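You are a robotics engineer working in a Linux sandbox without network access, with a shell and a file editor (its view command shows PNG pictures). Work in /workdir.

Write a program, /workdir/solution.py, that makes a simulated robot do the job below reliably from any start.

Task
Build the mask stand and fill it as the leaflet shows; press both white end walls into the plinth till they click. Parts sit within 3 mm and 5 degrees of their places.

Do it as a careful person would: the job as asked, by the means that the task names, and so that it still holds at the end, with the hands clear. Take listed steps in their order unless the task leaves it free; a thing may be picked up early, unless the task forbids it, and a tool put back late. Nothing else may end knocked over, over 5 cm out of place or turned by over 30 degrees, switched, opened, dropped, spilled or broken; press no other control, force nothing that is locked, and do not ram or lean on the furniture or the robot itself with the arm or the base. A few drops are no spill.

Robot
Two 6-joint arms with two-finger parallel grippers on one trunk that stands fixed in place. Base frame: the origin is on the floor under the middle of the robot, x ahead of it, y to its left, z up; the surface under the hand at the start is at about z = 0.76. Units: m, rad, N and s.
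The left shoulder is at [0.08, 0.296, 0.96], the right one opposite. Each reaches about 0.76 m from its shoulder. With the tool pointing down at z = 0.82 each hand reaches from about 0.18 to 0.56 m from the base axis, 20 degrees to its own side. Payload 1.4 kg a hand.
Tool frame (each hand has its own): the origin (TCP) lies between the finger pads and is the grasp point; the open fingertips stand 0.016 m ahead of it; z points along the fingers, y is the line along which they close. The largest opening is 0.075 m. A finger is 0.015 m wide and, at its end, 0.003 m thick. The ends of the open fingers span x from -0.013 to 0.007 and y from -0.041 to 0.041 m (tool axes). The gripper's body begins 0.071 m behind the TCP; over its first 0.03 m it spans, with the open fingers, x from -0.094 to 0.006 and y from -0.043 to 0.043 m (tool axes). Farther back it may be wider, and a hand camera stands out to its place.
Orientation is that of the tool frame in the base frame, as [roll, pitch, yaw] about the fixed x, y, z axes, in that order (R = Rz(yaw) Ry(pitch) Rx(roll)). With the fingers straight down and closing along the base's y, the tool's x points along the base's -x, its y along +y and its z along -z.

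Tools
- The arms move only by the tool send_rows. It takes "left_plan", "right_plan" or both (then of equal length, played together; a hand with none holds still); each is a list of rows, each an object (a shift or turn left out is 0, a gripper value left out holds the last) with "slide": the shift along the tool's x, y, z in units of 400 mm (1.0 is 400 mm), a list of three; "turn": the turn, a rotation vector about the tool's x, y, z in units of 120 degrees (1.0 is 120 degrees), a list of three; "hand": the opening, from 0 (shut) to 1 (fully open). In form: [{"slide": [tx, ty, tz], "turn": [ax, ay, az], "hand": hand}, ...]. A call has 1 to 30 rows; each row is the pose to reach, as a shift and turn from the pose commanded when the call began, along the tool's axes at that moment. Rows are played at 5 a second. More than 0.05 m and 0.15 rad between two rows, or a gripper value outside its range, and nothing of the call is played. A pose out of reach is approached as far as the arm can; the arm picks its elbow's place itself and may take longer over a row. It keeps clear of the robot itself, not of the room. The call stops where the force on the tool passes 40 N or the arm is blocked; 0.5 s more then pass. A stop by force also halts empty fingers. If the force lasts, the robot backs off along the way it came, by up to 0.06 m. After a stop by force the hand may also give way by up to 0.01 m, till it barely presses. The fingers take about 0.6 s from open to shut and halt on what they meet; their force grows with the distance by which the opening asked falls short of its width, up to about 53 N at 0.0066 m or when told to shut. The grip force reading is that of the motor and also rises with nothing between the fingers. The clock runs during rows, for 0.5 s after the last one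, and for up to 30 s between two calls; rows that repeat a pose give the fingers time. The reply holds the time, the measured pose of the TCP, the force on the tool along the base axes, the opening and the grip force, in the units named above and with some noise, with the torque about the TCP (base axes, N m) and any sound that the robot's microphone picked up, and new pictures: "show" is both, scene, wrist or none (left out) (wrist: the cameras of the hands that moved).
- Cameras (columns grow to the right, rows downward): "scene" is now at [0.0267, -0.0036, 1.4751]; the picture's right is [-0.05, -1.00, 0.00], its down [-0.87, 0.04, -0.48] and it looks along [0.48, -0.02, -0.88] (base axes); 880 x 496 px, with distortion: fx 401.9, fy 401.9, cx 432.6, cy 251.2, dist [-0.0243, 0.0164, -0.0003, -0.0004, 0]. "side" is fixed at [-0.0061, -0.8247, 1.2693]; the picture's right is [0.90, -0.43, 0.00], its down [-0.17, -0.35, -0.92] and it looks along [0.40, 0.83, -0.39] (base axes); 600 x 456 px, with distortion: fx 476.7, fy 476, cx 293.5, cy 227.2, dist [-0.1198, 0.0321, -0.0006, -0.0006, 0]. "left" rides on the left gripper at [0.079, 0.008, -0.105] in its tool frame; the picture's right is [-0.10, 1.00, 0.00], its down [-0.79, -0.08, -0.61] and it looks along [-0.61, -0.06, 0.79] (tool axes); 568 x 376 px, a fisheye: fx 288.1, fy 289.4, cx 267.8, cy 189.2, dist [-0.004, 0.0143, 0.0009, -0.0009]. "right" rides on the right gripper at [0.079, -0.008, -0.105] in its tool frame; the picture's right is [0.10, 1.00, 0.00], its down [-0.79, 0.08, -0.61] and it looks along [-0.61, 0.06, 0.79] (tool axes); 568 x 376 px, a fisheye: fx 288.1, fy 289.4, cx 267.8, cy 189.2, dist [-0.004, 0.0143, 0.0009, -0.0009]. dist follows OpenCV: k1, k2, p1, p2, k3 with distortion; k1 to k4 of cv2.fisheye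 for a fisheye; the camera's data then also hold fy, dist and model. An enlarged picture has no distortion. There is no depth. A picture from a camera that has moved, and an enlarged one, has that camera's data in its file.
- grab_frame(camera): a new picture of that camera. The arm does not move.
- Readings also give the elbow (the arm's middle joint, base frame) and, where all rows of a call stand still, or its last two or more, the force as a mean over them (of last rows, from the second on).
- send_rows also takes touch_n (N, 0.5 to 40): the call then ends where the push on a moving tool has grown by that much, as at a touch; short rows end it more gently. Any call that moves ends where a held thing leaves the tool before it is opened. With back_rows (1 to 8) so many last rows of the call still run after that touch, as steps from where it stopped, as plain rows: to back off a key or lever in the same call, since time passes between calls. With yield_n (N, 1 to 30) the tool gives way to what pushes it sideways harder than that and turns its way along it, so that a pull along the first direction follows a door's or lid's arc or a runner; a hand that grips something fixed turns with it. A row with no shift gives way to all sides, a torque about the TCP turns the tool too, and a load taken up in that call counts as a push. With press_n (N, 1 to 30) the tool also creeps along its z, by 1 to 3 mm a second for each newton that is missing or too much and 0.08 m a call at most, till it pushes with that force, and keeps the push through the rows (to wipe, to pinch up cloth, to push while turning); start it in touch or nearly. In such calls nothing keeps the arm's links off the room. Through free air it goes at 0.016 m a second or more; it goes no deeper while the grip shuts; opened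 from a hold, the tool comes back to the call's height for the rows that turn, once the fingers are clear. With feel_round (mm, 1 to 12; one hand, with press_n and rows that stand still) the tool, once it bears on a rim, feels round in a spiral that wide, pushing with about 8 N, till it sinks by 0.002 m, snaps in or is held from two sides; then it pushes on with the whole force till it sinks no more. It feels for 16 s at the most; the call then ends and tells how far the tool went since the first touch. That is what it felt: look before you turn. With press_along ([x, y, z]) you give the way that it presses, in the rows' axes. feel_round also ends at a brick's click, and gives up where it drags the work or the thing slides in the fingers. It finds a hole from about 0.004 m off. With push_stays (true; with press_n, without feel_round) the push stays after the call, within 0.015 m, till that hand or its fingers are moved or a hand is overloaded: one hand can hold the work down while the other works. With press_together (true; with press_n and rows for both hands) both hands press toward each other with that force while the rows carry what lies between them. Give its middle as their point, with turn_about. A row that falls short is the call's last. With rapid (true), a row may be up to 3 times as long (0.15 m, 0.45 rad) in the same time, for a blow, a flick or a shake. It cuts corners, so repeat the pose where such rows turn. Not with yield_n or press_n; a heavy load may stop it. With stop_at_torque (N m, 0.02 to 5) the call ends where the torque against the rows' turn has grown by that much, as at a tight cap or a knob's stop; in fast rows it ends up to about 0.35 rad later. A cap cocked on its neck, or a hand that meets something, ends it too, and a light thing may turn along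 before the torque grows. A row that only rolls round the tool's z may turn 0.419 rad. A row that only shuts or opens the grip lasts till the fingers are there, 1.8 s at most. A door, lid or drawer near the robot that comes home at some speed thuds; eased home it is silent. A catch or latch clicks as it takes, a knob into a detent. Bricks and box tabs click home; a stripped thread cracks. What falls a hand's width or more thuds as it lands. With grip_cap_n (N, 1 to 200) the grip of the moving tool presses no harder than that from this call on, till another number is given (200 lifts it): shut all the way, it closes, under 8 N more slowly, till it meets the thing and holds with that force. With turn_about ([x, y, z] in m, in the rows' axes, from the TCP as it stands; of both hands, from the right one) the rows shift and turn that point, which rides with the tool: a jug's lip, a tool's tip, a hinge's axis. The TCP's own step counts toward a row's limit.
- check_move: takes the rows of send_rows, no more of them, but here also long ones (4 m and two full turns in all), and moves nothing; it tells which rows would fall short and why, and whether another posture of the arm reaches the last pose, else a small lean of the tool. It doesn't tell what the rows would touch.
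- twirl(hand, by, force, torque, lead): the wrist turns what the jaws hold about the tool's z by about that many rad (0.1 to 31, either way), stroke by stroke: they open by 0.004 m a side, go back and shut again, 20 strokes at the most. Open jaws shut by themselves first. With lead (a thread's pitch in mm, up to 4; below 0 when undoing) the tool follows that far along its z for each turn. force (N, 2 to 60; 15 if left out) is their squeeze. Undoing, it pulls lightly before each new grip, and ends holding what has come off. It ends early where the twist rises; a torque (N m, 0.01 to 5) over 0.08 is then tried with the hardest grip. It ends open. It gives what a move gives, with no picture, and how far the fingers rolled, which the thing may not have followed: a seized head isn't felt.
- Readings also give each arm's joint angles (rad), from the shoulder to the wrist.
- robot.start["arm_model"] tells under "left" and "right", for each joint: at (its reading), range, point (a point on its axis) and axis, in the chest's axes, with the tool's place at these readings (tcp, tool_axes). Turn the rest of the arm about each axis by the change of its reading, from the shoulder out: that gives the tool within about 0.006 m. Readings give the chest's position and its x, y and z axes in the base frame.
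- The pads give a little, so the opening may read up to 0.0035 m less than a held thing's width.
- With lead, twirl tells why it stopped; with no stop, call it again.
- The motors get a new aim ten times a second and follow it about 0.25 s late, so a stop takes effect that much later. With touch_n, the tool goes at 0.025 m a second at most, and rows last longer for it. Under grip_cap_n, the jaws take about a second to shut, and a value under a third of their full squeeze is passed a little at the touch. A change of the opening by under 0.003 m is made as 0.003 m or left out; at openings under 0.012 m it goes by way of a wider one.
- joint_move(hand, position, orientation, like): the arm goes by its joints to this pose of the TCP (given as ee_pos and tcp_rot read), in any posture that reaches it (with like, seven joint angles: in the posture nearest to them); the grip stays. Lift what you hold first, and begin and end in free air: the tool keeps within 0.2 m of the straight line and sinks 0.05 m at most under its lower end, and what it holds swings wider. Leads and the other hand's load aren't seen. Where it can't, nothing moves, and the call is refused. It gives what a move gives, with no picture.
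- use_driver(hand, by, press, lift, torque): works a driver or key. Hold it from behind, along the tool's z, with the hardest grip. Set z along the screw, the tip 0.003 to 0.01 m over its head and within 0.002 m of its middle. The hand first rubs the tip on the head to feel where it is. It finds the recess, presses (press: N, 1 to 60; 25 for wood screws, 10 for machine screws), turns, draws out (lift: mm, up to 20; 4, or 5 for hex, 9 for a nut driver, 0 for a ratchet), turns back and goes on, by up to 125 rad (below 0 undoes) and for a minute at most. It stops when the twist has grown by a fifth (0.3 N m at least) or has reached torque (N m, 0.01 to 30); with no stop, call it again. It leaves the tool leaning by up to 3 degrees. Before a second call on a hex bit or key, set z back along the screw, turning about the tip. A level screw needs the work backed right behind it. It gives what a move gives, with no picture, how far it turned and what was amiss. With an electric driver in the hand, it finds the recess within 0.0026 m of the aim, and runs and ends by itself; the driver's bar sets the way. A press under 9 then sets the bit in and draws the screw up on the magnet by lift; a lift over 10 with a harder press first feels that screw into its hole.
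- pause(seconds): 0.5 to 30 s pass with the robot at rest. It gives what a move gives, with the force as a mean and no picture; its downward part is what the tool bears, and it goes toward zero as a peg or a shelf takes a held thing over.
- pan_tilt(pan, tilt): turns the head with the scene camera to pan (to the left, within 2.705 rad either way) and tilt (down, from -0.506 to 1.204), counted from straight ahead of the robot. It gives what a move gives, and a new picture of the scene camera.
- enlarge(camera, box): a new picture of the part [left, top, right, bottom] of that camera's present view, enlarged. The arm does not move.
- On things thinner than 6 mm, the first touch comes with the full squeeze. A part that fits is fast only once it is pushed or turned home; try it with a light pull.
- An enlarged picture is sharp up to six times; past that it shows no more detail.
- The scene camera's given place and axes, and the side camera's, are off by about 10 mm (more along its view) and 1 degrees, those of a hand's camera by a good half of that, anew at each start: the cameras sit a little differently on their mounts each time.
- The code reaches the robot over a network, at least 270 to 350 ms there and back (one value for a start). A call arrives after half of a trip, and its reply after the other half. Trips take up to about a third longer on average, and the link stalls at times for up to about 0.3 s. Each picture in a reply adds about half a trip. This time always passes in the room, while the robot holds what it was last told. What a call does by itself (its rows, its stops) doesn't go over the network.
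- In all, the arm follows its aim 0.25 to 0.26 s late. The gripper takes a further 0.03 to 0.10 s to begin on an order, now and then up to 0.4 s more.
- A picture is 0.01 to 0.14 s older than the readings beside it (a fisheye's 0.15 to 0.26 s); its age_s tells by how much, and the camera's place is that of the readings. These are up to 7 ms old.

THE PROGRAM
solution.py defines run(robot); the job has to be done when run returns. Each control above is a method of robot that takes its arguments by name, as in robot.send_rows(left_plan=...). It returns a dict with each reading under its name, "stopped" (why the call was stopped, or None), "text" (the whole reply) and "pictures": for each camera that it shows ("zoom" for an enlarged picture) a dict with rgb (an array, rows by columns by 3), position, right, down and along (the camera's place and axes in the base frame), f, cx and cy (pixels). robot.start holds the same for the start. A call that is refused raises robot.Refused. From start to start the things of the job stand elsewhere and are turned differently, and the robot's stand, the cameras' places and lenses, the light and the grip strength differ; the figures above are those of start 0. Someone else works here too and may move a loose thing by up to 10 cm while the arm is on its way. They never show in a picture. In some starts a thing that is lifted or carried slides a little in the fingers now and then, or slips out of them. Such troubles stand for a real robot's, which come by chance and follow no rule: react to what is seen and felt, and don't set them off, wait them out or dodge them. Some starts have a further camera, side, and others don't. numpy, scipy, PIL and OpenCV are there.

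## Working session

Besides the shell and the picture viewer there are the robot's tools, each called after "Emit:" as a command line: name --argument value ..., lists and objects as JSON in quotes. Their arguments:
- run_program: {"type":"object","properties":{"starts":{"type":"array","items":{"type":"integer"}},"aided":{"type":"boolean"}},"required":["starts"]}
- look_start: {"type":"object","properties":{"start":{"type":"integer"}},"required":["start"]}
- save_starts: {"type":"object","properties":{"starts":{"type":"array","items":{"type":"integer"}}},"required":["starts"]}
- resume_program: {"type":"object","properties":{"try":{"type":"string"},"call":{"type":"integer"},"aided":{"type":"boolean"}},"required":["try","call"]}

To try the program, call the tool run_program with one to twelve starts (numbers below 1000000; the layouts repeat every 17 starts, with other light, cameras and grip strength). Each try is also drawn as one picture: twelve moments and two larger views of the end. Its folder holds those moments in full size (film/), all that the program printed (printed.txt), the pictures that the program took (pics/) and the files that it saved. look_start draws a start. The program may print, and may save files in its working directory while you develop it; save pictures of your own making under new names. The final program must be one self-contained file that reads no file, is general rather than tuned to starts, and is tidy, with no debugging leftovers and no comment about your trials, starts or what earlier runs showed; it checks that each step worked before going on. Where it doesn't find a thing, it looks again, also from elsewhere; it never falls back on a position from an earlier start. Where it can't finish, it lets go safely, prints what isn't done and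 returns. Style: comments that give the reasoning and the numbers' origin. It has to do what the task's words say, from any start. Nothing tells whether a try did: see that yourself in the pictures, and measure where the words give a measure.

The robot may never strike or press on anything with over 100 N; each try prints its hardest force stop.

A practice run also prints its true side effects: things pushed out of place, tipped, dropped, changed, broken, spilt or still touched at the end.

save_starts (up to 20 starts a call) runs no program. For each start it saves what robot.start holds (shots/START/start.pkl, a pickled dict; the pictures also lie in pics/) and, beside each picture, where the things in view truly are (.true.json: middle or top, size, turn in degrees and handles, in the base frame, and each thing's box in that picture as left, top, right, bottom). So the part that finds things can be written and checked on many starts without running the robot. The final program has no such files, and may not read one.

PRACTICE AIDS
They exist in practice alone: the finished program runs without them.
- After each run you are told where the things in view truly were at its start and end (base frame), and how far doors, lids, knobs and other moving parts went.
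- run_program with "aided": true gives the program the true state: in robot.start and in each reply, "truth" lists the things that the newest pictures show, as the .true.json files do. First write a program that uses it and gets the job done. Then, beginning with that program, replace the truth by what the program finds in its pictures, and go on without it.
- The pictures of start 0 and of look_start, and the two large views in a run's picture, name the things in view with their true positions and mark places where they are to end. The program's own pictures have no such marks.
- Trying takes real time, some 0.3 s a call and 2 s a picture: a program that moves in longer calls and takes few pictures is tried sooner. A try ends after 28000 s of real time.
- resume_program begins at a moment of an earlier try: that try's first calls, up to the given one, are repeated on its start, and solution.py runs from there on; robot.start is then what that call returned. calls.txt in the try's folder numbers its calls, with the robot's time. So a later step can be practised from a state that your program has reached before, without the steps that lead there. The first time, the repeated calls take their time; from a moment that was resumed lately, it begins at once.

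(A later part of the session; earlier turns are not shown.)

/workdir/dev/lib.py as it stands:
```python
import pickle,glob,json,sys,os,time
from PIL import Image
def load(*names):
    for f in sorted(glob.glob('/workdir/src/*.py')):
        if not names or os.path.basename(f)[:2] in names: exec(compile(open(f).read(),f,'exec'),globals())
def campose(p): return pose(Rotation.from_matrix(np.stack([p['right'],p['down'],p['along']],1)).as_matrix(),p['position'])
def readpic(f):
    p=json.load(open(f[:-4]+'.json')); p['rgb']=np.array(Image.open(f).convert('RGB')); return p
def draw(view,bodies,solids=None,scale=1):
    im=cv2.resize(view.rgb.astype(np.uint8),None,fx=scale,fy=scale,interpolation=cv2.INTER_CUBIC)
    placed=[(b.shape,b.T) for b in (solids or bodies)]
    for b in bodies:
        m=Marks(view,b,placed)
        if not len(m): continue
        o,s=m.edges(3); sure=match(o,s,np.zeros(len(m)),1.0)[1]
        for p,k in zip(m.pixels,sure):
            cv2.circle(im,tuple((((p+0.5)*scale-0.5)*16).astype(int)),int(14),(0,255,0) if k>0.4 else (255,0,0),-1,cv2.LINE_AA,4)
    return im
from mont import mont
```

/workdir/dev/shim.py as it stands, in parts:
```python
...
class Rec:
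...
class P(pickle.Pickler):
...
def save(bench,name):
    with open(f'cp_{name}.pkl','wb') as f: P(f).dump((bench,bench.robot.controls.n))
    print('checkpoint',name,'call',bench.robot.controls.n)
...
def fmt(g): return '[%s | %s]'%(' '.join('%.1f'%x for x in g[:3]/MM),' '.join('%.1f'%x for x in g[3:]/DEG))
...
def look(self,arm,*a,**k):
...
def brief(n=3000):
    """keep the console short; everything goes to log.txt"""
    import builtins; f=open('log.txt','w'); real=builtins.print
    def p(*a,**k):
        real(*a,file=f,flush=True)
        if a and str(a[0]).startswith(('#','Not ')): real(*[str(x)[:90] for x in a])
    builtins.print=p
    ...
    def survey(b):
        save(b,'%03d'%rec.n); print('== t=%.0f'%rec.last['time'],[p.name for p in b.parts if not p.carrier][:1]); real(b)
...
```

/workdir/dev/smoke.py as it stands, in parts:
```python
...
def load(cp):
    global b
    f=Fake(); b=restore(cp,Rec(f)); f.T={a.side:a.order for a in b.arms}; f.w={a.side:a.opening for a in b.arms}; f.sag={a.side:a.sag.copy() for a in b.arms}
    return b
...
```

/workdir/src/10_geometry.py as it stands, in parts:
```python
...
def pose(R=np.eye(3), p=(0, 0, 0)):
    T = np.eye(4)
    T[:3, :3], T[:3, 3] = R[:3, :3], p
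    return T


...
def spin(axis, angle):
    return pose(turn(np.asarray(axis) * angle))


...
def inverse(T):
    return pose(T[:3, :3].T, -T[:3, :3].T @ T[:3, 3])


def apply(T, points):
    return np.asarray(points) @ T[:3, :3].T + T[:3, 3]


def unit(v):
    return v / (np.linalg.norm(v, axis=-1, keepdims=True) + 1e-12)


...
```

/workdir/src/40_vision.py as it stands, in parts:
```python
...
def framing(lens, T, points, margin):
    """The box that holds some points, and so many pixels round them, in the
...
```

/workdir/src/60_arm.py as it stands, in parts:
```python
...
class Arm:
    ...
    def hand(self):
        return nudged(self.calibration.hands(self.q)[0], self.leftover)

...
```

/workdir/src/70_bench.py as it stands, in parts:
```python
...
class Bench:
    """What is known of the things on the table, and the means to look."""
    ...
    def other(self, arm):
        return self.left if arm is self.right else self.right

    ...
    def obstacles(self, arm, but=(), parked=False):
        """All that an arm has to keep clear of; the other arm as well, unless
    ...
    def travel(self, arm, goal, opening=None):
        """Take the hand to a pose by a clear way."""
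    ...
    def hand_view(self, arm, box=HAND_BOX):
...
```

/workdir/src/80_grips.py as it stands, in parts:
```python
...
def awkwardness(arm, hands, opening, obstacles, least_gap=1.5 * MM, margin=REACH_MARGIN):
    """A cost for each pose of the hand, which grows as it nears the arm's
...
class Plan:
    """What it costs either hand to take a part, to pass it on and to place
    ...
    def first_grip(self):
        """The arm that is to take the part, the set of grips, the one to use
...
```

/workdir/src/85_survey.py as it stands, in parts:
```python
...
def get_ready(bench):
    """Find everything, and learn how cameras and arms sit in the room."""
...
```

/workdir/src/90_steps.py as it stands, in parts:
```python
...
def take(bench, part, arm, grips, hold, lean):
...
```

Emit:
run_program --starts '[1941,1946,1950,1954,1963,1966,1967,1980]'

```text
start 1941: the program ran to its end; ended at 224 s after 63 calls; force stops 0; side effects: ms rail is still touched; ms board is still touched; picture: runs/065_start1941/film.png
truly, at the start (base frame, m): green panel middle [0.3, 0.267, 0.794], turned -90.0 degrees; orange panel middle [0.355, 0.267, 0.8], turned -90.0 degrees; blue panel middle [0.41, 0.267, 0.806], turned -90.0 degrees; yellow mask bundle middle [0.495, 0.056, 0.813], turned 75.0 degrees; blue mask bundle middle [0.558, 0.324, 0.817], turned -98.0 degrees; header rail middle [0.606, -0.063, 0.766], turned 85.0 degrees; grooved end wall middle [0.355, -0.16, 0.836], turned -90.0 degrees; grooved end wall middle [0.355, -0.245, 0.836], turned -90.0 degrees; mask stand plinth middle [0.375, 0.02, 0.782], turned -90.0 degrees; grey parts board middle [0.415, 0.03, 0.773], turned -90.0 degrees; kitchen scale tare button middle [0.554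, -0.505, 0.779], slid to -0.0 (shut 0.0, open 0.002); wet wipe pack middle [0.334, 0.538, 0.785], turned -40.0 degrees; travel wipe sachet middle [0.353, 0.588, 0.815], turned -78.0 degrees; wet wipe pack middle [0.502, 0.559, 0.836], turned -7.0 degrees; kitchen scale middle [0.64, -0.45, 0.769], turned -90.0 degrees; packing card middle [0.5, -0.66, 0.76], turned -86.0 degrees
truly, at the end (base frame, m): green panel middle [0.3, 0.267, 0.794], turned -90.0 degrees; orange panel middle [0.355, 0.267, 0.8], turned -90.0 degrees; blue panel middle [0.41, 0.267, 0.806], turned -90.0 degrees; yellow mask bundle middle [0.495, 0.056, 0.813], turned 75.0 degrees; blue mask bundle middle [0.558, 0.324, 0.817], turned -98.0 degrees; header rail middle [0.613, -0.063, 0.766], turned 86.0 degrees; grooved end wall middle [0.355, -0.16, 0.836], turned -90.0 degrees; grooved end wall middle [0.355, -0.245, 0.836], turned -90.0 degrees; mask stand leaflet middle [0.749, -0.014, 0.893], turned -91.0 degrees; grey parts board middle [0.415, 0.03, 0.773], turned -90.0 degrees; travel wipe sachet middle [0.353, 0.588, 0.815], turned -78.0 degrees; wet wipe pack middle [0.334, 0.538, 0.785], turned -40.0 degrees; mask stand plinth middle [0.375, 0.02, 0.782], turned -90.0 degrees; wet wipe pack middle [0.502, 0.559, 0.836], turned -7.0 degrees; wet wipe pack middle [0.414, 0.609, 0.785], turned -37.0 degrees; wet wipe pack middle [0.592, 0.615, 0.876], turned -87.0 degrees
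truly, parts that move: kitchen scale tare button slides from 0 (shut) to 2 (open) mm: -0 at the start, -0 to -0 on the way, -0 at the end
# 0 None
# 1 the right arm can't reach that far

start 1946: the program ran to its end; ended at 229 s after 66 calls; force stops 0; side effects: none; picture: runs/065_start1946/film.png
truly, at the start (base frame, m): green panel middle [0.35, 0.167, 0.794], turned -90.0 degrees; orange panel middle [0.405, 0.167, 0.8], turned -90.0 degrees; blue panel middle [0.46, 0.168, 0.806], turned -90.0 degrees; yellow mask bundle middle [0.54, 0.211, 0.813], turned -91.0 degrees; blue mask bundle middle [0.609, 0.068, 0.817], turned -106.0 degrees; header rail middle [0.653, -0.268, 0.766], turned 87.0 degrees; grooved end wall middle [0.405, -0.26, 0.836], turned -90.0 degrees; grooved end wall middle [0.405, -0.345, 0.836], turned -90.0 degrees; mask stand plinth middle [0.425, -0.08, 0.782], turned -90.0 degrees; grey parts board middle [0.465, -0.07, 0.773], turned -90.0 degrees; wet wipe pack middle [0.384, 0.438, 0.785], turned -40.0 degrees; travel wipe sachet middle [0.403, 0.488, 0.815], turned -78.0 degrees; kitchen scale tare button middle [0.604, -0.605, 0.779], slid to -0.0 (shut 0.0, open 0.002); wet wipe pack middle [0.552, 0.459, 0.836], turned -7.0 degrees; wet wipe pack middle [0.464, 0.509, 0.785], turned -37.0 degrees
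truly, at the end (base frame, m): green panel middle [0.35, 0.167, 0.794], turned -90.0 degrees; orange panel middle [0.405, 0.167, 0.8], turned -90.0 degrees; blue panel middle [0.46, 0.168, 0.806], turned -90.0 degrees; yellow mask bundle middle [0.54, 0.211, 0.813], turned -91.0 degrees; blue mask bundle middle [0.609, 0.068, 0.817], turned -106.0 degrees; header rail middle [0.66, -0.271, 0.766], turned 89.0 degrees; grooved end wall middle [0.405, -0.26, 0.836], turned -90.0 degrees; grooved end wall middle [0.405, -0.345, 0.836], turned -90.0 degrees; grey parts board middle [0.465, -0.07, 0.773], turned -90.0 degrees; mask stand plinth middle [0.425, -0.08, 0.782], turned -90.0 degrees; mask stand leaflet middle [0.825, -0.136, 0.893], turned -91.0 degrees; travel wipe sachet middle [0.403, 0.488, 0.815], turned -78.0 degrees; wet wipe pack middle [0.384, 0.438, 0.785], turned -40.0 degrees; wet wipe pack middle [0.464, 0.509, 0.785], turned -37.0 degrees; wet wipe pack middle [0.552, 0.459, 0.836], turned -7.0 degrees; wet wipe pack middle [0.547, 0.598, 0.834], turned -165.0 degrees
truly, parts that move: kitchen scale tare button slides from 0 (shut) to 2 (open) mm: -0 at the start, -0 to -0 on the way, -0 at the end
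# 0 None
# 1 None

start 1950: the program ran to its end; ended at 215 s after 66 calls; force stops 0; side effects: none; picture: runs/065_start1950/film.png
truly, at the start (base frame, m): green panel middle [0.3, 0.217, 0.794], turned -90.0 degrees; orange panel middle [0.355, 0.217, 0.8], turned -90.0 degrees; blue panel middle [0.41, 0.217, 0.806], turned -90.0 degrees; yellow mask bundle middle [0.612, 0.021, 0.784], turned -91.0 degrees; blue mask bundle middle [0.499, 0.218, 0.817], turned -111.0 degrees; header rail middle [0.607, -0.221, 0.766], turned 85.0 degrees; grooved end wall middle [0.355, -0.21, 0.836], turned -90.0 degrees; grooved end wall middle [0.355, -0.295, 0.836], turned -90.0 degrees; mask stand plinth middle [0.375, -0.03, 0.782], turned -90.0 degrees; grey parts board middle [0.415, -0.02, 0.773], turned -90.0 degrees; wet wipe pack middle [0.334, 0.488, 0.785], turned -40.0 degrees; travel wipe sachet middle [0.353, 0.538, 0.815], turned -78.0 degrees; wet wipe pack middle [0.502, 0.509, 0.836], turned -7.0 degrees
truly, at the end (base frame, m): green panel middle [0.3, 0.217, 0.794], turned -90.0 degrees; orange panel middle [0.355, 0.217, 0.8], turned -90.0 degrees; blue panel middle [0.41, 0.217, 0.806], turned -90.0 degrees; yellow mask bundle middle [0.613, 0.021, 0.782], turned -91.0 degrees; blue mask bundle middle [0.499, 0.218, 0.817], turned -111.0 degrees; header rail middle [0.616, -0.219, 0.766], turned 85.0 degrees; grooved end wall middle [0.355, -0.21, 0.836], turned -90.0 degrees; grooved end wall middle [0.355, -0.295, 0.836], turned -90.0 degrees; grey parts board middle [0.415, -0.02, 0.773], turned -90.0 degrees; mask stand leaflet middle [0.747, -0.006, 0.893], turned -91.0 degrees; mask stand plinth middle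 [0.375, -0.03, 0.782], turned -90.0 degrees; travel wipe sachet middle [0.353, 0.538, 0.815], turned -78.0 degrees; wet wipe pack middle [0.334, 0.488, 0.785], turned -40.0 degrees; wet wipe pack middle [0.502, 0.509, 0.836], turned -7.0 degrees; wet wipe pack middle [0.414, 0.559, 0.785], turned -37.0 degrees; wet wipe pack middle [0.592, 0.565, 0.876], turned -88.0 degrees
truly, parts that move: kitchen scale tare button slides from 0 (shut) to 2 (open) mm: -0 at the start, -0 to -0 on the way, -0 at the end
# 0 None
# 1 None

start 1954: the program ran to its end; ended at 217 s after 63 calls; force stops 0; side effects: none; picture: runs/065_start1954/film.png
truly, at the start (base frame, m): green panel middle [0.25, 0.317, 0.794], turned -90.0 degrees; orange panel middle [0.305, 0.317, 0.8], turned -90.0 degrees; blue panel middle [0.36, 0.318, 0.806], turned -90.0 degrees; yellow mask bundle middle [0.423, 0.315, 0.813], turned -90.0 degrees; blue mask bundle middle [0.589, 0.372, 0.782], turned -114.0 degrees; header rail middle [0.562, -0.151, 0.766], turned 82.0 degrees; grooved end wall middle [0.305, -0.11, 0.836], turned -90.0 degrees; grooved end wall middle [0.305, -0.195, 0.836], turned -90.0 degrees; kitchen scale tare button middle [0.504, -0.455, 0.779], slid to -0.0 (shut 0.0, open 0.002); kitchen scale middle [0.59, -0.4, 0.769], turned -90.0 degrees; mask stand plinth middle [0.325, 0.07, 0.782], turned -90.0 degrees; grey parts board middle [0.365, 0.08, 0.773], turned -90.0 degrees; packing card middle [0.45, -0.61, 0.76], turned -86.0 degrees; wet wipe pack middle [0.284, 0.588, 0.785], turned -40.0 degrees; travel wipe sachet middle [0.303, 0.638, 0.815], turned -78.0 degrees; wet wipe pack middle [0.452, 0.609, 0.836], turned -7.0 degrees
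truly, at the end (base frame, m): green panel middle [0.25, 0.318, 0.794], turned -90.0 degrees; orange panel middle [0.305, 0.318, 0.8], turned -90.0 degrees; blue panel middle [0.36, 0.317, 0.806], turned -90.0 degrees; yellow mask bundle middle [0.423, 0.315, 0.813], turned -90.0 degrees; blue mask bundle middle [0.589, 0.372, 0.782], turned -114.0 degrees; header rail middle [0.562, -0.153, 0.766], turned 82.0 degrees; grooved end wall middle [0.305, -0.11, 0.836], turned -90.0 degrees; grooved end wall middle [0.305, -0.195, 0.836], turned -90.0 degrees; mask stand leaflet middle [0.703, 0.03, 0.893], turned -94.0 degrees; kitchen scale middle [0.59, -0.4, 0.769], turned -90.0 degrees; wet wipe pack middle [0.452, 0.609, 0.836], turned -7.0 degrees; travel wipe sachet middle [0.303, 0.638, 0.815], turned -78.0 degrees; wet wipe pack middle [0.284, 0.588, 0.785], turned -40.0 degrees; kitchen scale tare button middle [0.504, -0.455, 0.779], slid to -0.0 (shut 0.0, open 0.002); wet wipe pack middle [0.364, 0.659, 0.785], turned -37.0 degrees; wet wipe pack middle [0.542, 0.665, 0.876], turned -87.0 degrees
truly, parts that move: kitchen scale tare button slides from 0 (shut) to 2 (open) mm: -0 at the start, -0 to -0 on the way, -0 at the end
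# 0 None
# 1 None

start 1963: the program ran to its end; ended at 216 s after 65 calls; force stops 0; side effects: none; picture: runs/065_start1963/film.png
truly, at the start (base frame, m): green panel middle [0.35, 0.167, 0.794], turned -90.0 degrees; orange panel middle [0.405, 0.167, 0.8], turned -90.0 degrees; blue panel middle [0.46, 0.167, 0.806], turned -90.0 degrees; yellow mask bundle middle [0.54, 0.211, 0.813], turned -91.0 degrees; blue mask bundle middle [0.609, 0.068, 0.817], turned -106.0 degrees; header rail middle [0.653, -0.268, 0.766], turned 87.0 degrees; grooved end wall middle [0.405, -0.26, 0.836], turned -90.0 degrees; grooved end wall middle [0.405, -0.345, 0.836], turned -90.0 degrees; travel wipe sachet middle [0.403, 0.488, 0.815], turned -78.0 degrees; wet wipe pack middle [0.384, 0.438, 0.785], turned -40.0 degrees; mask stand plinth middle [0.425, -0.08, 0.782], turned -90.0 degrees; grey parts board middle [0.465, -0.07, 0.773], turned -90.0 degrees; travel wipe sachet middle [0.333, 0.616, 0.766], turned -126.0 degrees; wet wipe pack middle [0.464, 0.509, 0.785], turned -37.0 degrees; travel wipe sachet middle [0.353, 0.647, 0.778], turned -114.0 degrees; wet wipe pack middle [0.552, 0.459, 0.836], turned -7.0 degrees
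truly, at the end (base frame, m): green panel middle [0.35, 0.167, 0.794], turned -90.0 degrees; orange panel middle [0.405, 0.167, 0.8], turned -90.0 degrees; blue panel middle [0.46, 0.167, 0.806], turned -90.0 degrees; yellow mask bundle middle [0.54, 0.211, 0.813], turned -91.0 degrees; blue mask bundle middle [0.609, 0.068, 0.817], turned -106.0 degrees; header rail middle [0.665, -0.27, 0.766], turned 84.0 degrees; grooved end wall middle [0.405, -0.26, 0.836], turned -90.0 degrees; grooved end wall middle [0.405, -0.345, 0.836], turned -90.0 degrees; grey parts board middle [0.465, -0.07, 0.773], turned -90.0 degrees; mask stand leaflet middle [0.825, -0.136, 0.893], turned -91.0 degrees; mask stand plinth middle [0.425, -0.08, 0.782], turned -90.0 degrees; travel wipe sachet middle [0.403, 0.488, 0.815], turned -78.0 degrees; wet wipe pack middle [0.384, 0.438, 0.785], turned -40.0 degrees; wet wipe pack middle [0.464, 0.509, 0.785], turned -37.0 degrees; wet wipe pack middle [0.552, 0.459, 0.836], turned -7.0 degrees; travel wipe sachet middle [0.333, 0.616, 0.766], turned -126.0 degrees
truly, parts that move: kitchen scale tare button slides from 0 (shut) to 2 (open) mm: -0 at the start, -0 to -0 on the way, -0 at the end
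# 0 None
# 1 None

start 1966: the program ran to its end; ended at 217 s after 66 calls; force stops 0; side effects: none; picture: runs/065_start1966/film.png
truly, at the start (base frame, m): green panel middle [0.4, 0.168, 0.794], turned -90.0 degrees; orange panel middle [0.455, 0.168, 0.8], turned -90.0 degrees; blue panel middle [0.51, 0.168, 0.806], turned -90.0 degrees; yellow mask bundle middle [0.576, 0.219, 0.813], turned 97.0 degrees; blue mask bundle middle [0.637, 0.165, 0.817], turned -90.0 degrees; header rail middle [0.698, -0.184, 0.773], turned 106.0 degrees; grooved end wall middle [0.455, -0.26, 0.836], turned -90.0 degrees; grooved end wall middle [0.455, -0.345, 0.836], turned -90.0 degrees; travel wipe sachet middle [0.453, 0.488, 0.815], turned -78.0 degrees; wet wipe pack middle [0.434, 0.438, 0.785], turned -40.0 degrees; travel wipe sachet middle [0.383, 0.616, 0.766], turned -126.0 degrees; travel wipe sachet middle [0.403, 0.647, 0.778], turned -114.0 degrees; wet wipe pack middle [0.514, 0.509, 0.785], turned -37.0 degrees; wet wipe pack middle [0.602, 0.459, 0.836], turned -7.0 degrees; wet wipe pack middle [0.564, 0.606, 0.785], turned -33.0 degrees; wet wipe pack middle [0.597, 0.598, 0.834], turned -165.0 degrees
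truly, at the end (base frame, m): green panel middle [0.4, 0.168, 0.794], turned -90.0 degrees; orange panel middle [0.455, 0.168, 0.8], turned -90.0 degrees; blue panel middle [0.51, 0.168, 0.806], turned -90.0 degrees; yellow mask bundle middle [0.576, 0.219, 0.813], turned 97.0 degrees; blue mask bundle middle [0.637, 0.165, 0.817], turned -90.0 degrees; header rail middle [0.704, -0.186, 0.773], turned 108.0 degrees; grooved end wall middle [0.455, -0.26, 0.836], turned -90.0 degrees; grooved end wall middle [0.455, -0.345, 0.836], turned -90.0 degrees; grey parts board middle [0.515, -0.07, 0.773], turned -90.0 degrees; mask stand plinth middle [0.475, -0.08, 0.782], turned -90.0 degrees; mask stand leaflet middle [0.85, -0.132, 0.893], turned -87.0 degrees; travel wipe sachet middle [0.453, 0.488, 0.815], turned -78.0 degrees; wet wipe pack middle [0.434, 0.438, 0.785], turned -40.0 degrees; wet wipe pack middle [0.514, 0.509, 0.785], turned -37.0 degrees; travel wipe sachet middle [0.383, 0.616, 0.766], turned -126.0 degrees; travel wipe sachet middle [0.403, 0.647, 0.778], turned -114.0 degrees
truly, parts that move: kitchen scale tare button slides from 0 (shut) to 2 (open) mm: -0 at the start, -0 to -0 on the way, -0 at the end
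# 0 the header rail slid in the fingers
# 1 None

start 1967: the program ran to its end; ended at 239 s after 70 calls; force stops 0; side effects: none; picture: runs/065_start1967/film.png
truly, at the start (base frame, m): green panel middle [0.3, 0.217, 0.794], turned -90.0 degrees; orange panel middle [0.355, 0.217, 0.8], turned -90.0 degrees; blue panel middle [0.41, 0.217, 0.806], turned -90.0 degrees; yellow mask bundle middle [0.612, 0.021, 0.784], turned -91.0 degrees; blue mask bundle middle [0.499, 0.218, 0.817], turned -111.0 degrees; header rail middle [0.607, -0.221, 0.766], turned 85.0 degrees; grooved end wall middle [0.355, -0.21, 0.836], turned -90.0 degrees; grooved end wall middle [0.355, -0.295, 0.836], turned -90.0 degrees; kitchen scale tare button middle [0.554, -0.555, 0.779], slid to -0.0 (shut 0.0, open 0.002); mask stand plinth middle [0.375, -0.03, 0.782], turned -90.0 degrees; wet wipe pack middle [0.334, 0.488, 0.785], turned -40.0 degrees; grey parts board middle [0.415, -0.02, 0.773], turned -90.0 degrees; travel wipe sachet middle [0.353, 0.538, 0.815], turned -78.0 degrees; kitchen scale middle [0.64, -0.5, 0.769], turned -90.0 degrees; packing card middle [0.5, -0.71, 0.76], turned -86.0 degrees; wet wipe pack middle [0.502, 0.509, 0.836], turned -7.0 degrees
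truly, at the end (base frame, m): green panel middle [0.3, 0.217, 0.794], turned -90.0 degrees; orange panel middle [0.355, 0.217, 0.8], turned -90.0 degrees; blue panel middle [0.41, 0.217, 0.806], turned -90.0 degrees; yellow mask bundle middle [0.613, 0.022, 0.78], turned -91.0 degrees; blue mask bundle middle [0.499, 0.218, 0.817], turned -111.0 degrees; header rail middle [0.62, -0.218, 0.766], turned 85.0 degrees; grooved end wall middle [0.355, -0.21, 0.836], turned -90.0 degrees; grooved end wall middle [0.355, -0.295, 0.836], turned -90.0 degrees; kitchen scale middle [0.64, -0.5, 0.769], turned -90.0 degrees; travel wipe sachet middle [0.353, 0.538, 0.815], turned -78.0 degrees; kitchen scale tare button middle [0.554, -0.555, 0.779], slid to -0.0 (shut 0.0, open 0.002); wet wipe pack middle [0.502, 0.509, 0.836], turned -7.0 degrees; wet wipe pack middle [0.334, 0.488, 0.785], turned -40.0 degrees; wet wipe pack middle [0.414, 0.559, 0.785], turned -37.0 degrees; wet wipe pack middle [0.592, 0.565, 0.876], turned -88.0 degrees; wet wipe pack middle [0.497, 0.648, 0.834], turned -165.0 degrees
truly, parts that move: kitchen scale tare button slides from 0 (shut) to 2 (open) mm: -0 at the start, -0 to -0 on the way, -0 at the end
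# 0 the header rail slid in the fingers
# 1 None

start 1980: the program ran to its end; ended at 231 s after 68 calls; force stops 0; side effects: none; picture: runs/065_start1980/film.png
truly, at the start (base frame, m): green panel middle [0.35, 0.167, 0.794], turned -90.0 degrees; orange panel middle [0.405, 0.167, 0.8], turned -90.0 degrees; blue panel middle [0.46, 0.167, 0.806], turned -90.0 degrees; yellow mask bundle middle [0.54, 0.211, 0.813], turned -91.0 degrees; blue mask bundle middle [0.609, 0.068, 0.817], turned -106.0 degrees; header rail middle [0.653, -0.268, 0.766], turned 87.0 degrees; grooved end wall middle [0.405, -0.26, 0.836], turned -90.0 degrees; grooved end wall middle [0.405, -0.345, 0.836], turned -90.0 degrees; mask stand plinth middle [0.425, -0.08, 0.782], turned -90.0 degrees; grey parts board middle [0.465, -0.07, 0.773], turned -90.0 degrees; wet wipe pack middle [0.384, 0.438, 0.785], turned -40.0 degrees; travel wipe sachet middle [0.403, 0.488, 0.815], turned -78.0 degrees; wet wipe pack middle [0.552, 0.459, 0.836], turned -7.0 degrees
truly, at the end (base frame, m): green panel middle [0.35, 0.167, 0.794], turned -90.0 degrees; orange panel middle [0.405, 0.167, 0.8], turned -90.0 degrees; blue panel middle [0.46, 0.167, 0.806], turned -90.0 degrees; yellow mask bundle middle [0.54, 0.211, 0.813], turned -91.0 degrees; blue mask bundle middle [0.609, 0.068, 0.817], turned -106.0 degrees; header rail middle [0.658, -0.273, 0.766], turned 84.0 degrees; grooved end wall middle [0.405, -0.26, 0.836], turned -90.0 degrees; grooved end wall middle [0.405, -0.345, 0.836], turned -90.0 degrees; grey parts board middle [0.465, -0.07, 0.773], turned -90.0 degrees; mask stand plinth middle [0.425, -0.08, 0.782], turned -90.0 degrees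; mask stand leaflet middle [0.825, -0.136, 0.893], turned -91.0 degrees; travel wipe sachet middle [0.403, 0.488, 0.815], turned -78.0 degrees; wet wipe pack middle [0.384, 0.438, 0.785], turned -40.0 degrees; wet wipe pack middle [0.464, 0.509, 0.785], turned -37.0 degrees; wet wipe pack middle [0.552, 0.459, 0.836], turned -7.0 degrees; wet wipe pack middle [0.547, 0.598, 0.834], turned -165.0 degrees
truly, parts that move: kitchen scale tare button slides from 0 (shut) to 2 (open) mm: -0 at the start, -0 to -0 on the way, -0 at the end
# 0 None
# 1 None
```

```bash
cd /workdir/runs; for d in 065_*; do echo "-- $d"; grep -h "floor\|^held\|^hold\|^#\|trouble" $d/log.txt | tr -s ' ' | tr '\n' ' ' | sed 's/hold/\nhold/g'; echo; done; grep -v "^cand" 065_start1966/log.txt | awk '/^hold/{n++} n==1' | grep -v "^[0-9]* r [0-9]" | cut -c1-220
```

```text
-- 065_start1941

hold right [ -12.41 -111.8 -5. ] [ 0.48 -0.04 -0.88] [ 0.58 -0.16 0.78] floor 0 [7.47 2.23 8.6 ] floor [9.89 0.95 7.73] floor [13. 2.45 8. ] floor [14.71 2.86 7.39] held [-6.9 -0.3 1.9 | 0.7 -3.2 0.7] # 0 None 
hold right [-10.5 -30.71 22. ] [ 0.05 0.55 -0.83] [ 0.62 -0.08 0.78] floor 0 [ 2.97 -0.51 7.54] floor [3.73 0.89 5.84] floor [3.95 1.78 5.84] floor [5.28 1.69 6.03] trouble the right arm can't reach that far # 1 the right arm can't reach that far 
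-- 065_start1946

hold right [-12.06 111.8 -5.48] [ 0.59 -0.06 -0.8 ] [ 0.63 -0.15 0.78] floor 5 [-2.41 2.45 2.94] floor [5.01 2.22 2.46] floor [5.21 2.11 2.26] floor [7.09 2.68 2.43] held [-0.9 0.4 -3.4 | -1.8 -1.3 -0.1] # 0 None 
hold right [-12.18 111.8 -5.29] [ 0.56 -0.05 -0.83] [ 0.63 -0.16 0.78] floor 5 [-1.71 0.4 4. ] floor [1.64 0.06 3.01] floor [6.38 0.47 4.34] floor [ 7.79 1.36 -0.82] held [3.2 -0.2 -4.2 | -3.2 -2.2 0.1] # 1 None 
-- 065_start1950

hold right [-12.36 111.8 -5.2 ] [ 0.5 -0.05 -0.86] [ 0.59 -0.11 0.78] floor 5 [-1.86 1.74 2.44] floor [3.88 1.37 1.68] held [-0.5 0.1 -1.6 | -1.2 -0.8 -0.1] # 0 None 
hold right [-12.41 111.8 -5. ] [ 0.47 -0.05 -0.88] [ 0.6 -0.11 0.78] floor 5 [-1.08 0.91 1.91] floor [ 2.55 -0.35 0.65] held [0.2 0.5 0.8 | 0.5 -0.0 -0.9] # 1 None 
-- 065_start1954

hold right [-11.33 -28.44 22. ] [ 0.02 0.09 -1. ] [ 0.56 -0.19 0.78] floor 5 [ 0.16 -0.52 0.48] floor [-0.31 0.73 0.08] held [-1.3 -1.5 -0.4 | 0.5 -2.5 -0.5] # 0 None 
hold right [-11.48 -14.99 22. ] [ 0.06 0.27 -0.96] [ 0.57 -0.18 0.78] floor 5 [1.1 1.03 5.23] floor [0.8 1.54 3.96] floor [0.93 1.54 1.48] held [-1.6 2.3 0.8 | -0.0 2.9 0.8] # 1 None 
-- 065_start1963

hold right [-12.06 111.8 -5.48] [ 0.59 -0.06 -0.8 ] [ 0.66 -0.16 0.78] floor 5 [-3.18 0.16 0.3 ] floor [5.32 0.74 5.98] floor [7.4 1.33 5.83] floor [11.36 2.19 6.62] held [-7.1 0.2 1.9 | 0.5 -2.2 -0.3] # 0 None 
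hold right [-12.18 111.8 -5.29] [ 0.56 -0.05 -0.82] [ 0.66 -0.16 0.78] floor 5 [-0.96 0.54 3.45] floor [3.67 1.49 0.57] held [1.6 0.7 -3.9 | -0.7 -1.1 -0.7] # 1 None 
-- 065_start1966

hold right [-10.91 111.8 -6.57] [ 0.62 0.19 -0.76] [ 0.66 -0.09 0.79] floor 5 [-3.68 -1.16 2.23] floor [4.08 0.92 0.41] trouble the header rail slid in the fingers # 0 the header rail slid in the fingers 
hold right [-10.91 111.8 -6.57] [ 0.62 0.19 -0.76] [ 0.66 -0.09 0.79] floor 5 [-4.12 -1.57 2.27] floor [6.62 2.56 5.75] floor [6.92 2.75 4.55] floor [8. 2.73 2.35] held [-1.8 -0.4 -6.1 | -1.6 -3.0 0.6] # 1 None 
-- 065_start1967

hold right [-12.36 111.8 -5.2 ] [ 0.5 -0.06 -0.86] [ 0.58 -0.11 0.78] floor 5 [1.92 2.89 8.87] floor [7.18 3.67 9.52] floor [8.99 4.15 9.26] floor [10.81 4.54 9.32] trouble the header rail slid in the fingers # 0 the header rail slid in the fingers 
hold right [ -12.46 -111.8 -4.84] [ 0.38 -0.05 -0.92] [ 0.57 -0.33 0.78] floor 0 [ 6.62 -1.04 7.48] floor [ 8.15 -1.06 7.39] floor [10.35 -1.07 7.35] floor [12.54 -1.78 7.71] held [-7.0 0.3 5.4 | 1.2 -3.4 0.1] # 1 None 
-- 065_start1980

hold right [-12.06 111.8 -5.48] [ 0.6 -0.05 -0.8 ] [ 0.64 -0.15 0.78] floor 5 [0.63 2.29 6.62] floor [9.56 2.78 7.89] floor [14.31 3.8 8.35] floor [15.11 3.73 6.55] held [-5.5 1.1 -6.5 | -0.3 -3.6 0.4] # 0 None 
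hold right [-12.18 111.8 -5.29] [ 0.57 -0.06 -0.82] [ 0.65 -0.15 0.78] floor 5 [-2.12 -0.27 2.89] floor [ 1.93 -1.12 0.45] held [3.4 0.6 -3.2 | -1.9 -0.4 -1.2] # 1 None 
hold right [-10.91 111.8   -6.57] [ 0.62  0.19 -0.76] [ 0.66 -0.09  0.79]
19 r f q [0.36 0.88 1.25 0.34 1.61 0.09] move [1132  953 -546 -767  761 1521] err [-1  4  2  3  1 -1] sag [-1 -2 -3  0 -3 -1] [-1.4 -1.1 -3.3 | -0.3 0.5 -0.0] 
  [21] look r d[-1.0 -3.6 -0.2 | -0.4 0.6 -0.0] all:418/0.98 headerr:182/0.98 ends headerr:36/0.92 views 311/0.98 107/0.95  0.3s
22 r f q [0.36 1.11 0.93 0.41 1.59 0.09] move [  -3  231 -318   69  -15    0] err [-1 -4  0  1 -5 -2] sag [-1  0 -2  0 -1  0] [0.3 0.4 2.3 | 0.2 -0.1 0.2] 
  [24] look r d[-2.8 -1.2 -1.6 | -1.7 0.9 -0.4] all:281/0.91 headerr:162/0.88 ends headerr:34/0.68 views 188/0.94 93/0.87  0.2s
25 r f q [0.35 1.12 0.94 0.37 1.58 0.08] move [ -4   8   5 -29 -15  -7] err [ 1  0  4 -7  2  0] sag [-1  0 -4  3 -1  0] [0.4 0.4 -0.5 | -0.0 -0.2 -0.0] 
26 r f! q [0.35 1.13 0.97 0.32 1.58 0.08] move [  0  16  39 -51  -1   0] err [-1 -4 -3  3 -2  0] sag [-1  0 -4  3 -1  0] [1.1 0.2 3.5 | 0.2 -0.2 0.1] 
floor 5 [-3.68 -1.16  2.23]
27 r c q [0.35 1.17 0.9  0.34 1.58 0.08] move [  0  55 -85  35   2   0] err [ -1 -15  15 -14  -1   0] sag [-1  0 -4  3 -1  0] [1.2 0.1 5.0 | 0.3 -0.7 0.0] 
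floor [4.08 0.92 0.41]
30 r f q [0.35 1.15 0.85 0.45 1.57 0.08] move [  0 -41 -40  81   0   0] err [ 1 15  3 14 -5  5] sag [-1 -7 -5 -3  1 -2] [-6.1 -0.7 -12.2 | -0.2 1.9 0.0] foot [684.8 -193.4 792.1 | 0.0 0.0 0.0]
  [33] look r d[0.8 0.5 -1.7 | 0.1 -0.3 -0.4] all:620/0.80 headerr:219/0.68 ends headerr:57/0.18 views 140/0.86 3/1.00 76/0.34  grip[1.1 -0.4 -13.4 | -3.8 -0.1 0.6] sd[0.8 1.6 0.4 | 0.2 0.3 0.4] 0.8s
34 r f! q [0.34 1.1  1.05 0.27 1.51 0.03] move [ -15  -55  198 -176  -62  -56] err [ 0 -1 -2 -4  4 -2] sag [-1 -7 -5 -3  1 -2] [1.5 -0.2 1.4 | -0.1 -0.4 -0.1] foot [692.4 -193.1 774.9 | 0.0 0.0 0.0]
36 r c q [0.33 0.85 1.34 0.22 1.51 0.03] move [  -4 -247  286  -38   -3   -3] err [ 2  1  8 -8  4  3] sag [-1 -7 -5 -3  1 -2] [-0.9 0.0 -2.4 | -0.1 0.0 -0.2] 
trouble the header rail slid in the fingers
# 0 the header rail slid in the fingers
42 r f q [-0.76 -0.05  1.77  1.12  0.87 -1.45] move [-1091  -894   422   907  -645 -1474] err [ 1 -6 -2 -7  3 -2] sag [-2 -5 -4  0  0 -1] [1.1 -1.3 2.6 | -0.8 -0.5 0.1] 
checkpoint 043 call 43
plan header rail 6.3
```

```bash
cd /workdir/dev; cat > x5.py <<'EOF'
import sys; sys.path.insert(0,'/workdir/dev')
import shim; from shim import *
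def run(robot):
    brief(); rec=Rec(robot); b=Bench(rec); get_ready(b)
    r=b.rail
    def peek(b,arm,part,grips,hold):
        o=b.other(arm); tip=apply(arm.hand,[0,0,.008]); C=[];cost=[]
        for el,az,d,roll in product((15,22,30,40),(-20,-10,0,10,20,30),(.24,.3,.36),range(0,360,30)):
            v=spin(Z,(90+az)*DEG)@spin(Y,-el*DEG); eye=tip+d*v[:3,0]
            z=-v[:3,0]; x=unit(np.cross(z,Z)); C.append(pose(np.c_[x,np.cross(z,x),z],eye)@spin(Z,roll*DEG)@spin(X,-20*DEG)@inverse(o.mount)); cost.append(el/15+abs(az)/15+d/.15)
        C=np.array(C); c=awkwardness(o,C,.075,b.obstacles(o),.015)+cost; print('peek',c.min())
        b.travel(o,C[c.argmin()],.075); b.look(o)
        pts=tip+np.array(list(product((-1,1),repeat=3)))*.022
        v=b.hand_view(o,framing(rec.start['pictures'][o.side],o.hand@o.mount,pts,5))
        pickle.dump(dict(rgb=v.rgb.astype(np.uint8),f=v.f,centre=v.centre,cam=o.camera.T,hand=arm.hand,rail=r.T,opening=arm.opening,board=b.board.T),open('peek.pkl','wb'))
        Image.fromarray(v.rgb.astype(np.uint8)).save('peek.png')
        b.look(arm,[r],r.corners); print('rel',fmt(gap(hold,inverse(r.T)@arm.hand)))
        raise SystemError
    lib.close_on=peek
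    survey(b); arm,grips,hold,lean=Plan(b,r,0).first_grip()
    try: take(b,r,arm,grips,hold,lean)
    except SystemError: pass
EOF
cp x5.py ../solution.py
```

```text
(no output)
```

Emit:
run_program --starts '[1967,1950,1963]'

```text
start 1967: the program ran to its end; ended at 142 s after 37 calls; force stops 0; side effects: ms rail is still touched; picture: runs/066_start1967/film.png
truly, at the start (base frame, m): green panel middle [0.3, 0.217, 0.794], turned -90.0 degrees; orange panel middle [0.355, 0.217, 0.8], turned -90.0 degrees; blue panel middle [0.41, 0.217, 0.806], turned -90.0 degrees; yellow mask bundle middle [0.612, 0.021, 0.784], turned -91.0 degrees; blue mask bundle middle [0.499, 0.218, 0.817], turned -111.0 degrees; header rail middle [0.607, -0.221, 0.766], turned 85.0 degrees; grooved end wall middle [0.355, -0.21, 0.836], turned -90.0 degrees; grooved end wall middle [0.355, -0.295, 0.836], turned -90.0 degrees; kitchen scale tare button middle [0.554, -0.555, 0.779], slid to -0.0 (shut 0.0, open 0.002); mask stand plinth middle [0.375, -0.03, 0.782], turned -90.0 degrees; wet wipe pack middle [0.334, 0.488, 0.785], turned -40.0 degrees; grey parts board middle [0.415, -0.02, 0.773], turned -90.0 degrees; travel wipe sachet middle [0.353, 0.538, 0.815], turned -78.0 degrees; kitchen scale middle [0.64, -0.5, 0.769], turned -90.0 degrees; packing card middle [0.5, -0.71, 0.76], turned -86.0 degrees; wet wipe pack middle [0.502, 0.509, 0.836], turned -7.0 degrees
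truly, at the end (base frame, m): green panel middle [0.3, 0.217, 0.794], turned -90.0 degrees; orange panel middle [0.355, 0.217, 0.8], turned -90.0 degrees; blue panel middle [0.41, 0.217, 0.806], turned -90.0 degrees; yellow mask bundle middle [0.613, 0.021, 0.783], turned -91.0 degrees; blue mask bundle middle [0.499, 0.218, 0.817], turned -111.0 degrees; header rail middle [0.611, -0.219, 0.766], turned 83.0 degrees; grooved end wall middle [0.355, -0.21, 0.836], turned -90.0 degrees; grooved end wall middle [0.355, -0.295, 0.836], turned -90.0 degrees; mask stand leaflet middle [0.746, -0.007, 0.893], turned -91.0 degrees; grey parts board middle [0.415, -0.02, 0.773], turned -90.0 degrees; mask stand plinth middle [0.375, -0.03, 0.782], turned -90.0 degrees; kitchen scale middle [0.64, -0.5, 0.769], turned -90.0 degrees
truly, parts that move: kitchen scale tare button slides from 0 (shut) to 2 (open) mm: -0 at the start, -0 to -0 on the way, -0 at the end

start 1950: the program ran to its end; ended at 145 s after 39 calls; force stops 0; side effects: ms rail is still touched; picture: runs/066_start1950/film.png
truly, at the start (base frame, m): green panel middle [0.3, 0.217, 0.794], turned -90.0 degrees; orange panel middle [0.355, 0.217, 0.8], turned -90.0 degrees; blue panel middle [0.41, 0.217, 0.806], turned -90.0 degrees; yellow mask bundle middle [0.612, 0.021, 0.784], turned -91.0 degrees; blue mask bundle middle [0.499, 0.218, 0.817], turned -111.0 degrees; header rail middle [0.607, -0.221, 0.766], turned 85.0 degrees; grooved end wall middle [0.355, -0.21, 0.836], turned -90.0 degrees; grooved end wall middle [0.355, -0.295, 0.836], turned -90.0 degrees; mask stand plinth middle [0.375, -0.03, 0.782], turned -90.0 degrees; grey parts board middle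 [0.415, -0.02, 0.773], turned -90.0 degrees; wet wipe pack middle [0.334, 0.488, 0.785], turned -40.0 degrees; travel wipe sachet middle [0.353, 0.538, 0.815], turned -78.0 degrees; wet wipe pack middle [0.502, 0.509, 0.836], turned -7.0 degrees
truly, at the end (base frame, m): green panel middle [0.3, 0.217, 0.794], turned -90.0 degrees; orange panel middle [0.355, 0.217, 0.8], turned -90.0 degrees; blue panel middle [0.41, 0.217, 0.806], turned -90.0 degrees; yellow mask bundle middle [0.612, 0.021, 0.784], turned -91.0 degrees; blue mask bundle middle [0.499, 0.218, 0.817], turned -111.0 degrees; header rail middle [0.61, -0.221, 0.766], turned 83.0 degrees; grooved end wall middle [0.355, -0.21, 0.836], turned -90.0 degrees; grooved end wall middle [0.355, -0.295, 0.836], turned -90.0 degrees; mask stand leaflet middle [0.746, -0.007, 0.893], turned -92.0 degrees; grey parts board middle [0.415, -0.02, 0.773], turned -90.0 degrees; mask stand plinth middle [0.375, -0.03, 0.782], turned -90.0 degrees; kitchen scale middle [0.64, -0.5, 0.769], turned -90.0 degrees
truly, parts that move: kitchen scale tare button slides from 0 (shut) to 2 (open) mm: -0 at the start, -0 to -0 on the way, -0 at the end

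start 1963: the program ran to its end; ended at 139 s after 37 calls; force stops 0; side effects: ms rail is still touched; picture: runs/066_start1963/film.png
truly, at the start (base frame, m): green panel middle [0.35, 0.167, 0.794], turned -90.0 degrees; orange panel middle [0.405, 0.167, 0.8], turned -90.0 degrees; blue panel middle [0.46, 0.167, 0.806], turned -90.0 degrees; yellow mask bundle middle [0.54, 0.211, 0.813], turned -91.0 degrees; blue mask bundle middle [0.609, 0.068, 0.817], turned -106.0 degrees; header rail middle [0.653, -0.268, 0.766], turned 87.0 degrees; grooved end wall middle [0.405, -0.26, 0.836], turned -90.0 degrees; grooved end wall middle [0.405, -0.345, 0.836], turned -90.0 degrees; travel wipe sachet middle [0.403, 0.488, 0.815], turned -78.0 degrees; wet wipe pack middle [0.384, 0.438, 0.785], turned -40.0 degrees; mask stand plinth middle [0.425, -0.08, 0.782], turned -90.0 degrees; grey parts board middle [0.465, -0.07, 0.773], turned -90.0 degrees; travel wipe sachet middle [0.333, 0.616, 0.766], turned -126.0 degrees; wet wipe pack middle [0.464, 0.509, 0.785], turned -37.0 degrees; travel wipe sachet middle [0.353, 0.647, 0.778], turned -114.0 degrees; wet wipe pack middle [0.552, 0.459, 0.836], turned -7.0 degrees
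truly, at the end (base frame, m): green panel middle [0.35, 0.167, 0.794], turned -90.0 degrees; orange panel middle [0.405, 0.167, 0.8], turned -90.0 degrees; blue panel middle [0.46, 0.167, 0.806], turned -90.0 degrees; yellow mask bundle middle [0.54, 0.211, 0.813], turned -91.0 degrees; blue mask bundle middle [0.609, 0.068, 0.817], turned -106.0 degrees; header rail middle [0.655, -0.268, 0.766], turned 85.0 degrees; grooved end wall middle [0.405, -0.26, 0.836], turned -90.0 degrees; grooved end wall middle [0.405, -0.345, 0.836], turned -90.0 degrees; grey parts board middle [0.465, -0.07, 0.773], turned -90.0 degrees; mask stand leaflet middle [0.825, -0.136, 0.893], turned -91.0 degrees; mask stand plinth middle [0.425, -0.08, 0.782], turned -90.0 degrees; wet wipe pack middle [0.658, 0.412, 0.785], turned -4.0 degrees; kitchen scale middle [0.69, -0.55, 0.769], turned -90.0 degrees; wet wipe pack middle [0.552, 0.459, 0.836], turned -7.0 degrees
truly, parts that move: kitchen scale tare button slides from 0 (shut) to 2 (open) mm: -0 at the start, -0 to -0 on the way, -0 at the end
```

```bash
cd /workdir/dev; cat > t87.py <<'EOF'
import glob; from shim import *
ims=[]
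for d in sorted(glob.glob('/workdir/runs/066_*')):
    print(d,[l.strip()[:150] for l in open(d+'/log.txt') if l.startswith(('floor','rel','peek'))])
    D=pickle.load(open(d+'/peek.pkl','rb')); im=D['rgb'].copy()
    def pr(P):
        l=apply(inverse(D['cam']),P); return D['f']*l[:,:2]/l[:,2:]+D['centre']
    for s in (1,-1):
        for p in pr(apply(D['hand'],FINGER_SIDE+s*Y*(D['opening']/2)))[::2]: cv2.circle(im,tuple(p.round().astype(int)),1,(0,255,0) if s>0 else (0,160,255),-1)
    ims.append(np.vstack([D['rgb'],im]))
Image.fromarray(np.hstack(ims)).save('/workdir/v/a.png')
EOF
python3 t87.py
```

```text
/workdir/runs/066_start1950 ['floor 5 [-3.31  1.02  1.77]', 'floor [3.62 0.64 1.66]', 'peek 2.902719666046453', 'rel [-2.3 1.2 -4.4 | -1.6 -0.5 0.2]']
/workdir/runs/066_start1963 ['floor 5 [-3.34 -0.11  1.57]', 'floor [ 3.61 -0.13  1.37]', 'peek 4.8478023796507355', 'rel [-1.2 0.6 -0.4 | -1.3 -0.3 0.0]']
/workdir/runs/066_start1967 ['floor 5 [-3.02  1.79  3.13]', 'floor [3.83 2.55 0.71]', 'peek 2.904196839532136', 'rel [-0.0 0.7 -5.0 | -2.9 -0.9 0.6]']
```

View /workdir/v/a.png

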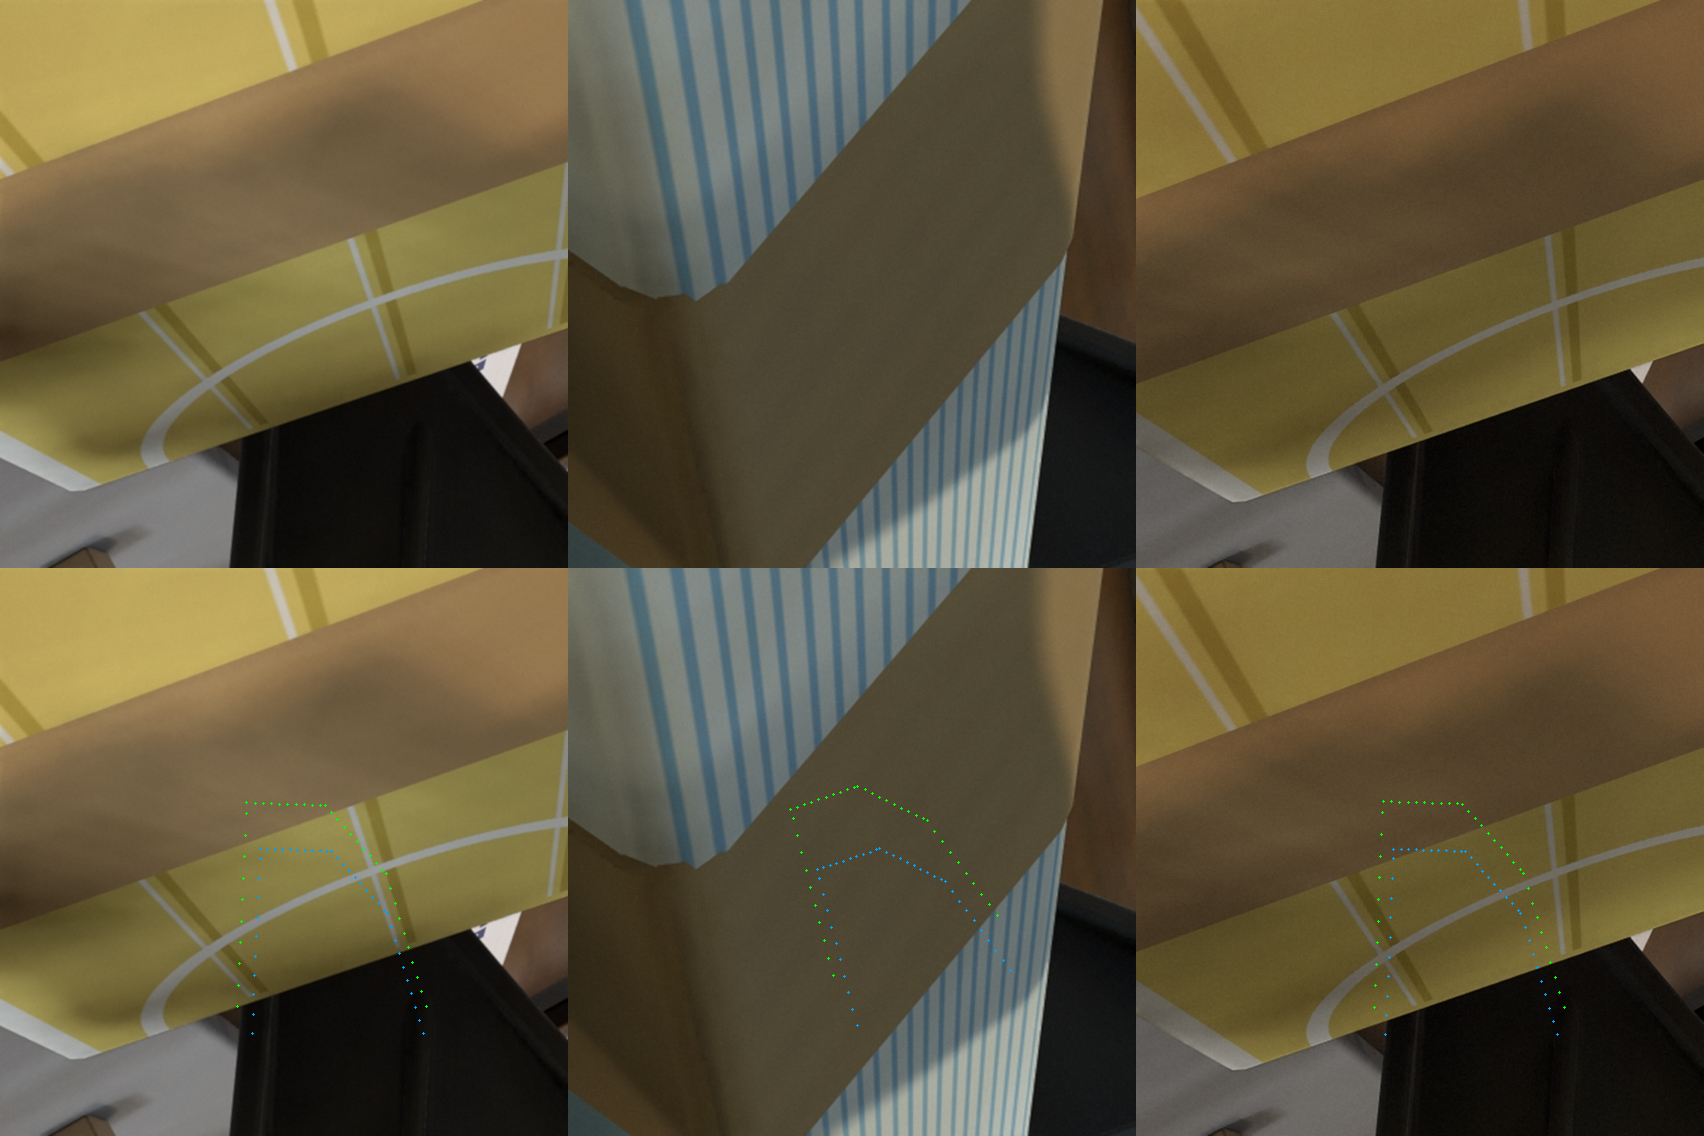

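```bash
cd /workdir/dev; cat > t88.py <<'EOF'
import glob; from shim import *
ims=[]
for f in sorted(glob.glob('/workdir/runs/065_start1954/d*.pkl'))+['/workdir/runs/064_start1920/d076.pkl']:
    D=pickle.load(open(f,'rb')); v=D['views'][1]; im=cv2.imdecode(v['png'],1); H=D['camera']@inverse(D['mount'])
    S=3; im=cv2.resize((255*(im/255)**.6).astype(np.uint8),None,fx=S,fy=S,interpolation=cv2.INTER_CUBIC)
    def pr(P):
        l=apply(inverse(v['T']),P); return (v['f']*l[:,:2]/l[:,2:]+v['centre']+.5)*S-.5
    s=np.sign(apply(inverse(H),v['T'][:3,3])[1])
    for p in pr(apply(H,FINGER_SIDE+s*Y*(.022+.003)))[::2]: cv2.circle(im,tuple(p.round().astype(int)),2,(0,255,0),-1)
    G=np.array([[x,s*25,z] for x in range(-60,11,10) for z in range(-40,21,10)])*MM
    for p in pr(apply(H,G)): cv2.circle(im,tuple(p.round().astype(int)),2,(255,0,0),-1)
    c=pr(apply(H,[[-.02,s*.025,-.01]]))[0].astype(int); im=np.pad(im,((300,300),(300,300),(0,0)))
    ims.append(im[c[1]:c[1]+600,c[0]+20:c[0]+580])
Image.fromarray(np.hstack(ims)).save('/workdir/v/a.png')
EOF
python3 t88.py
```

```text
(no output)
```

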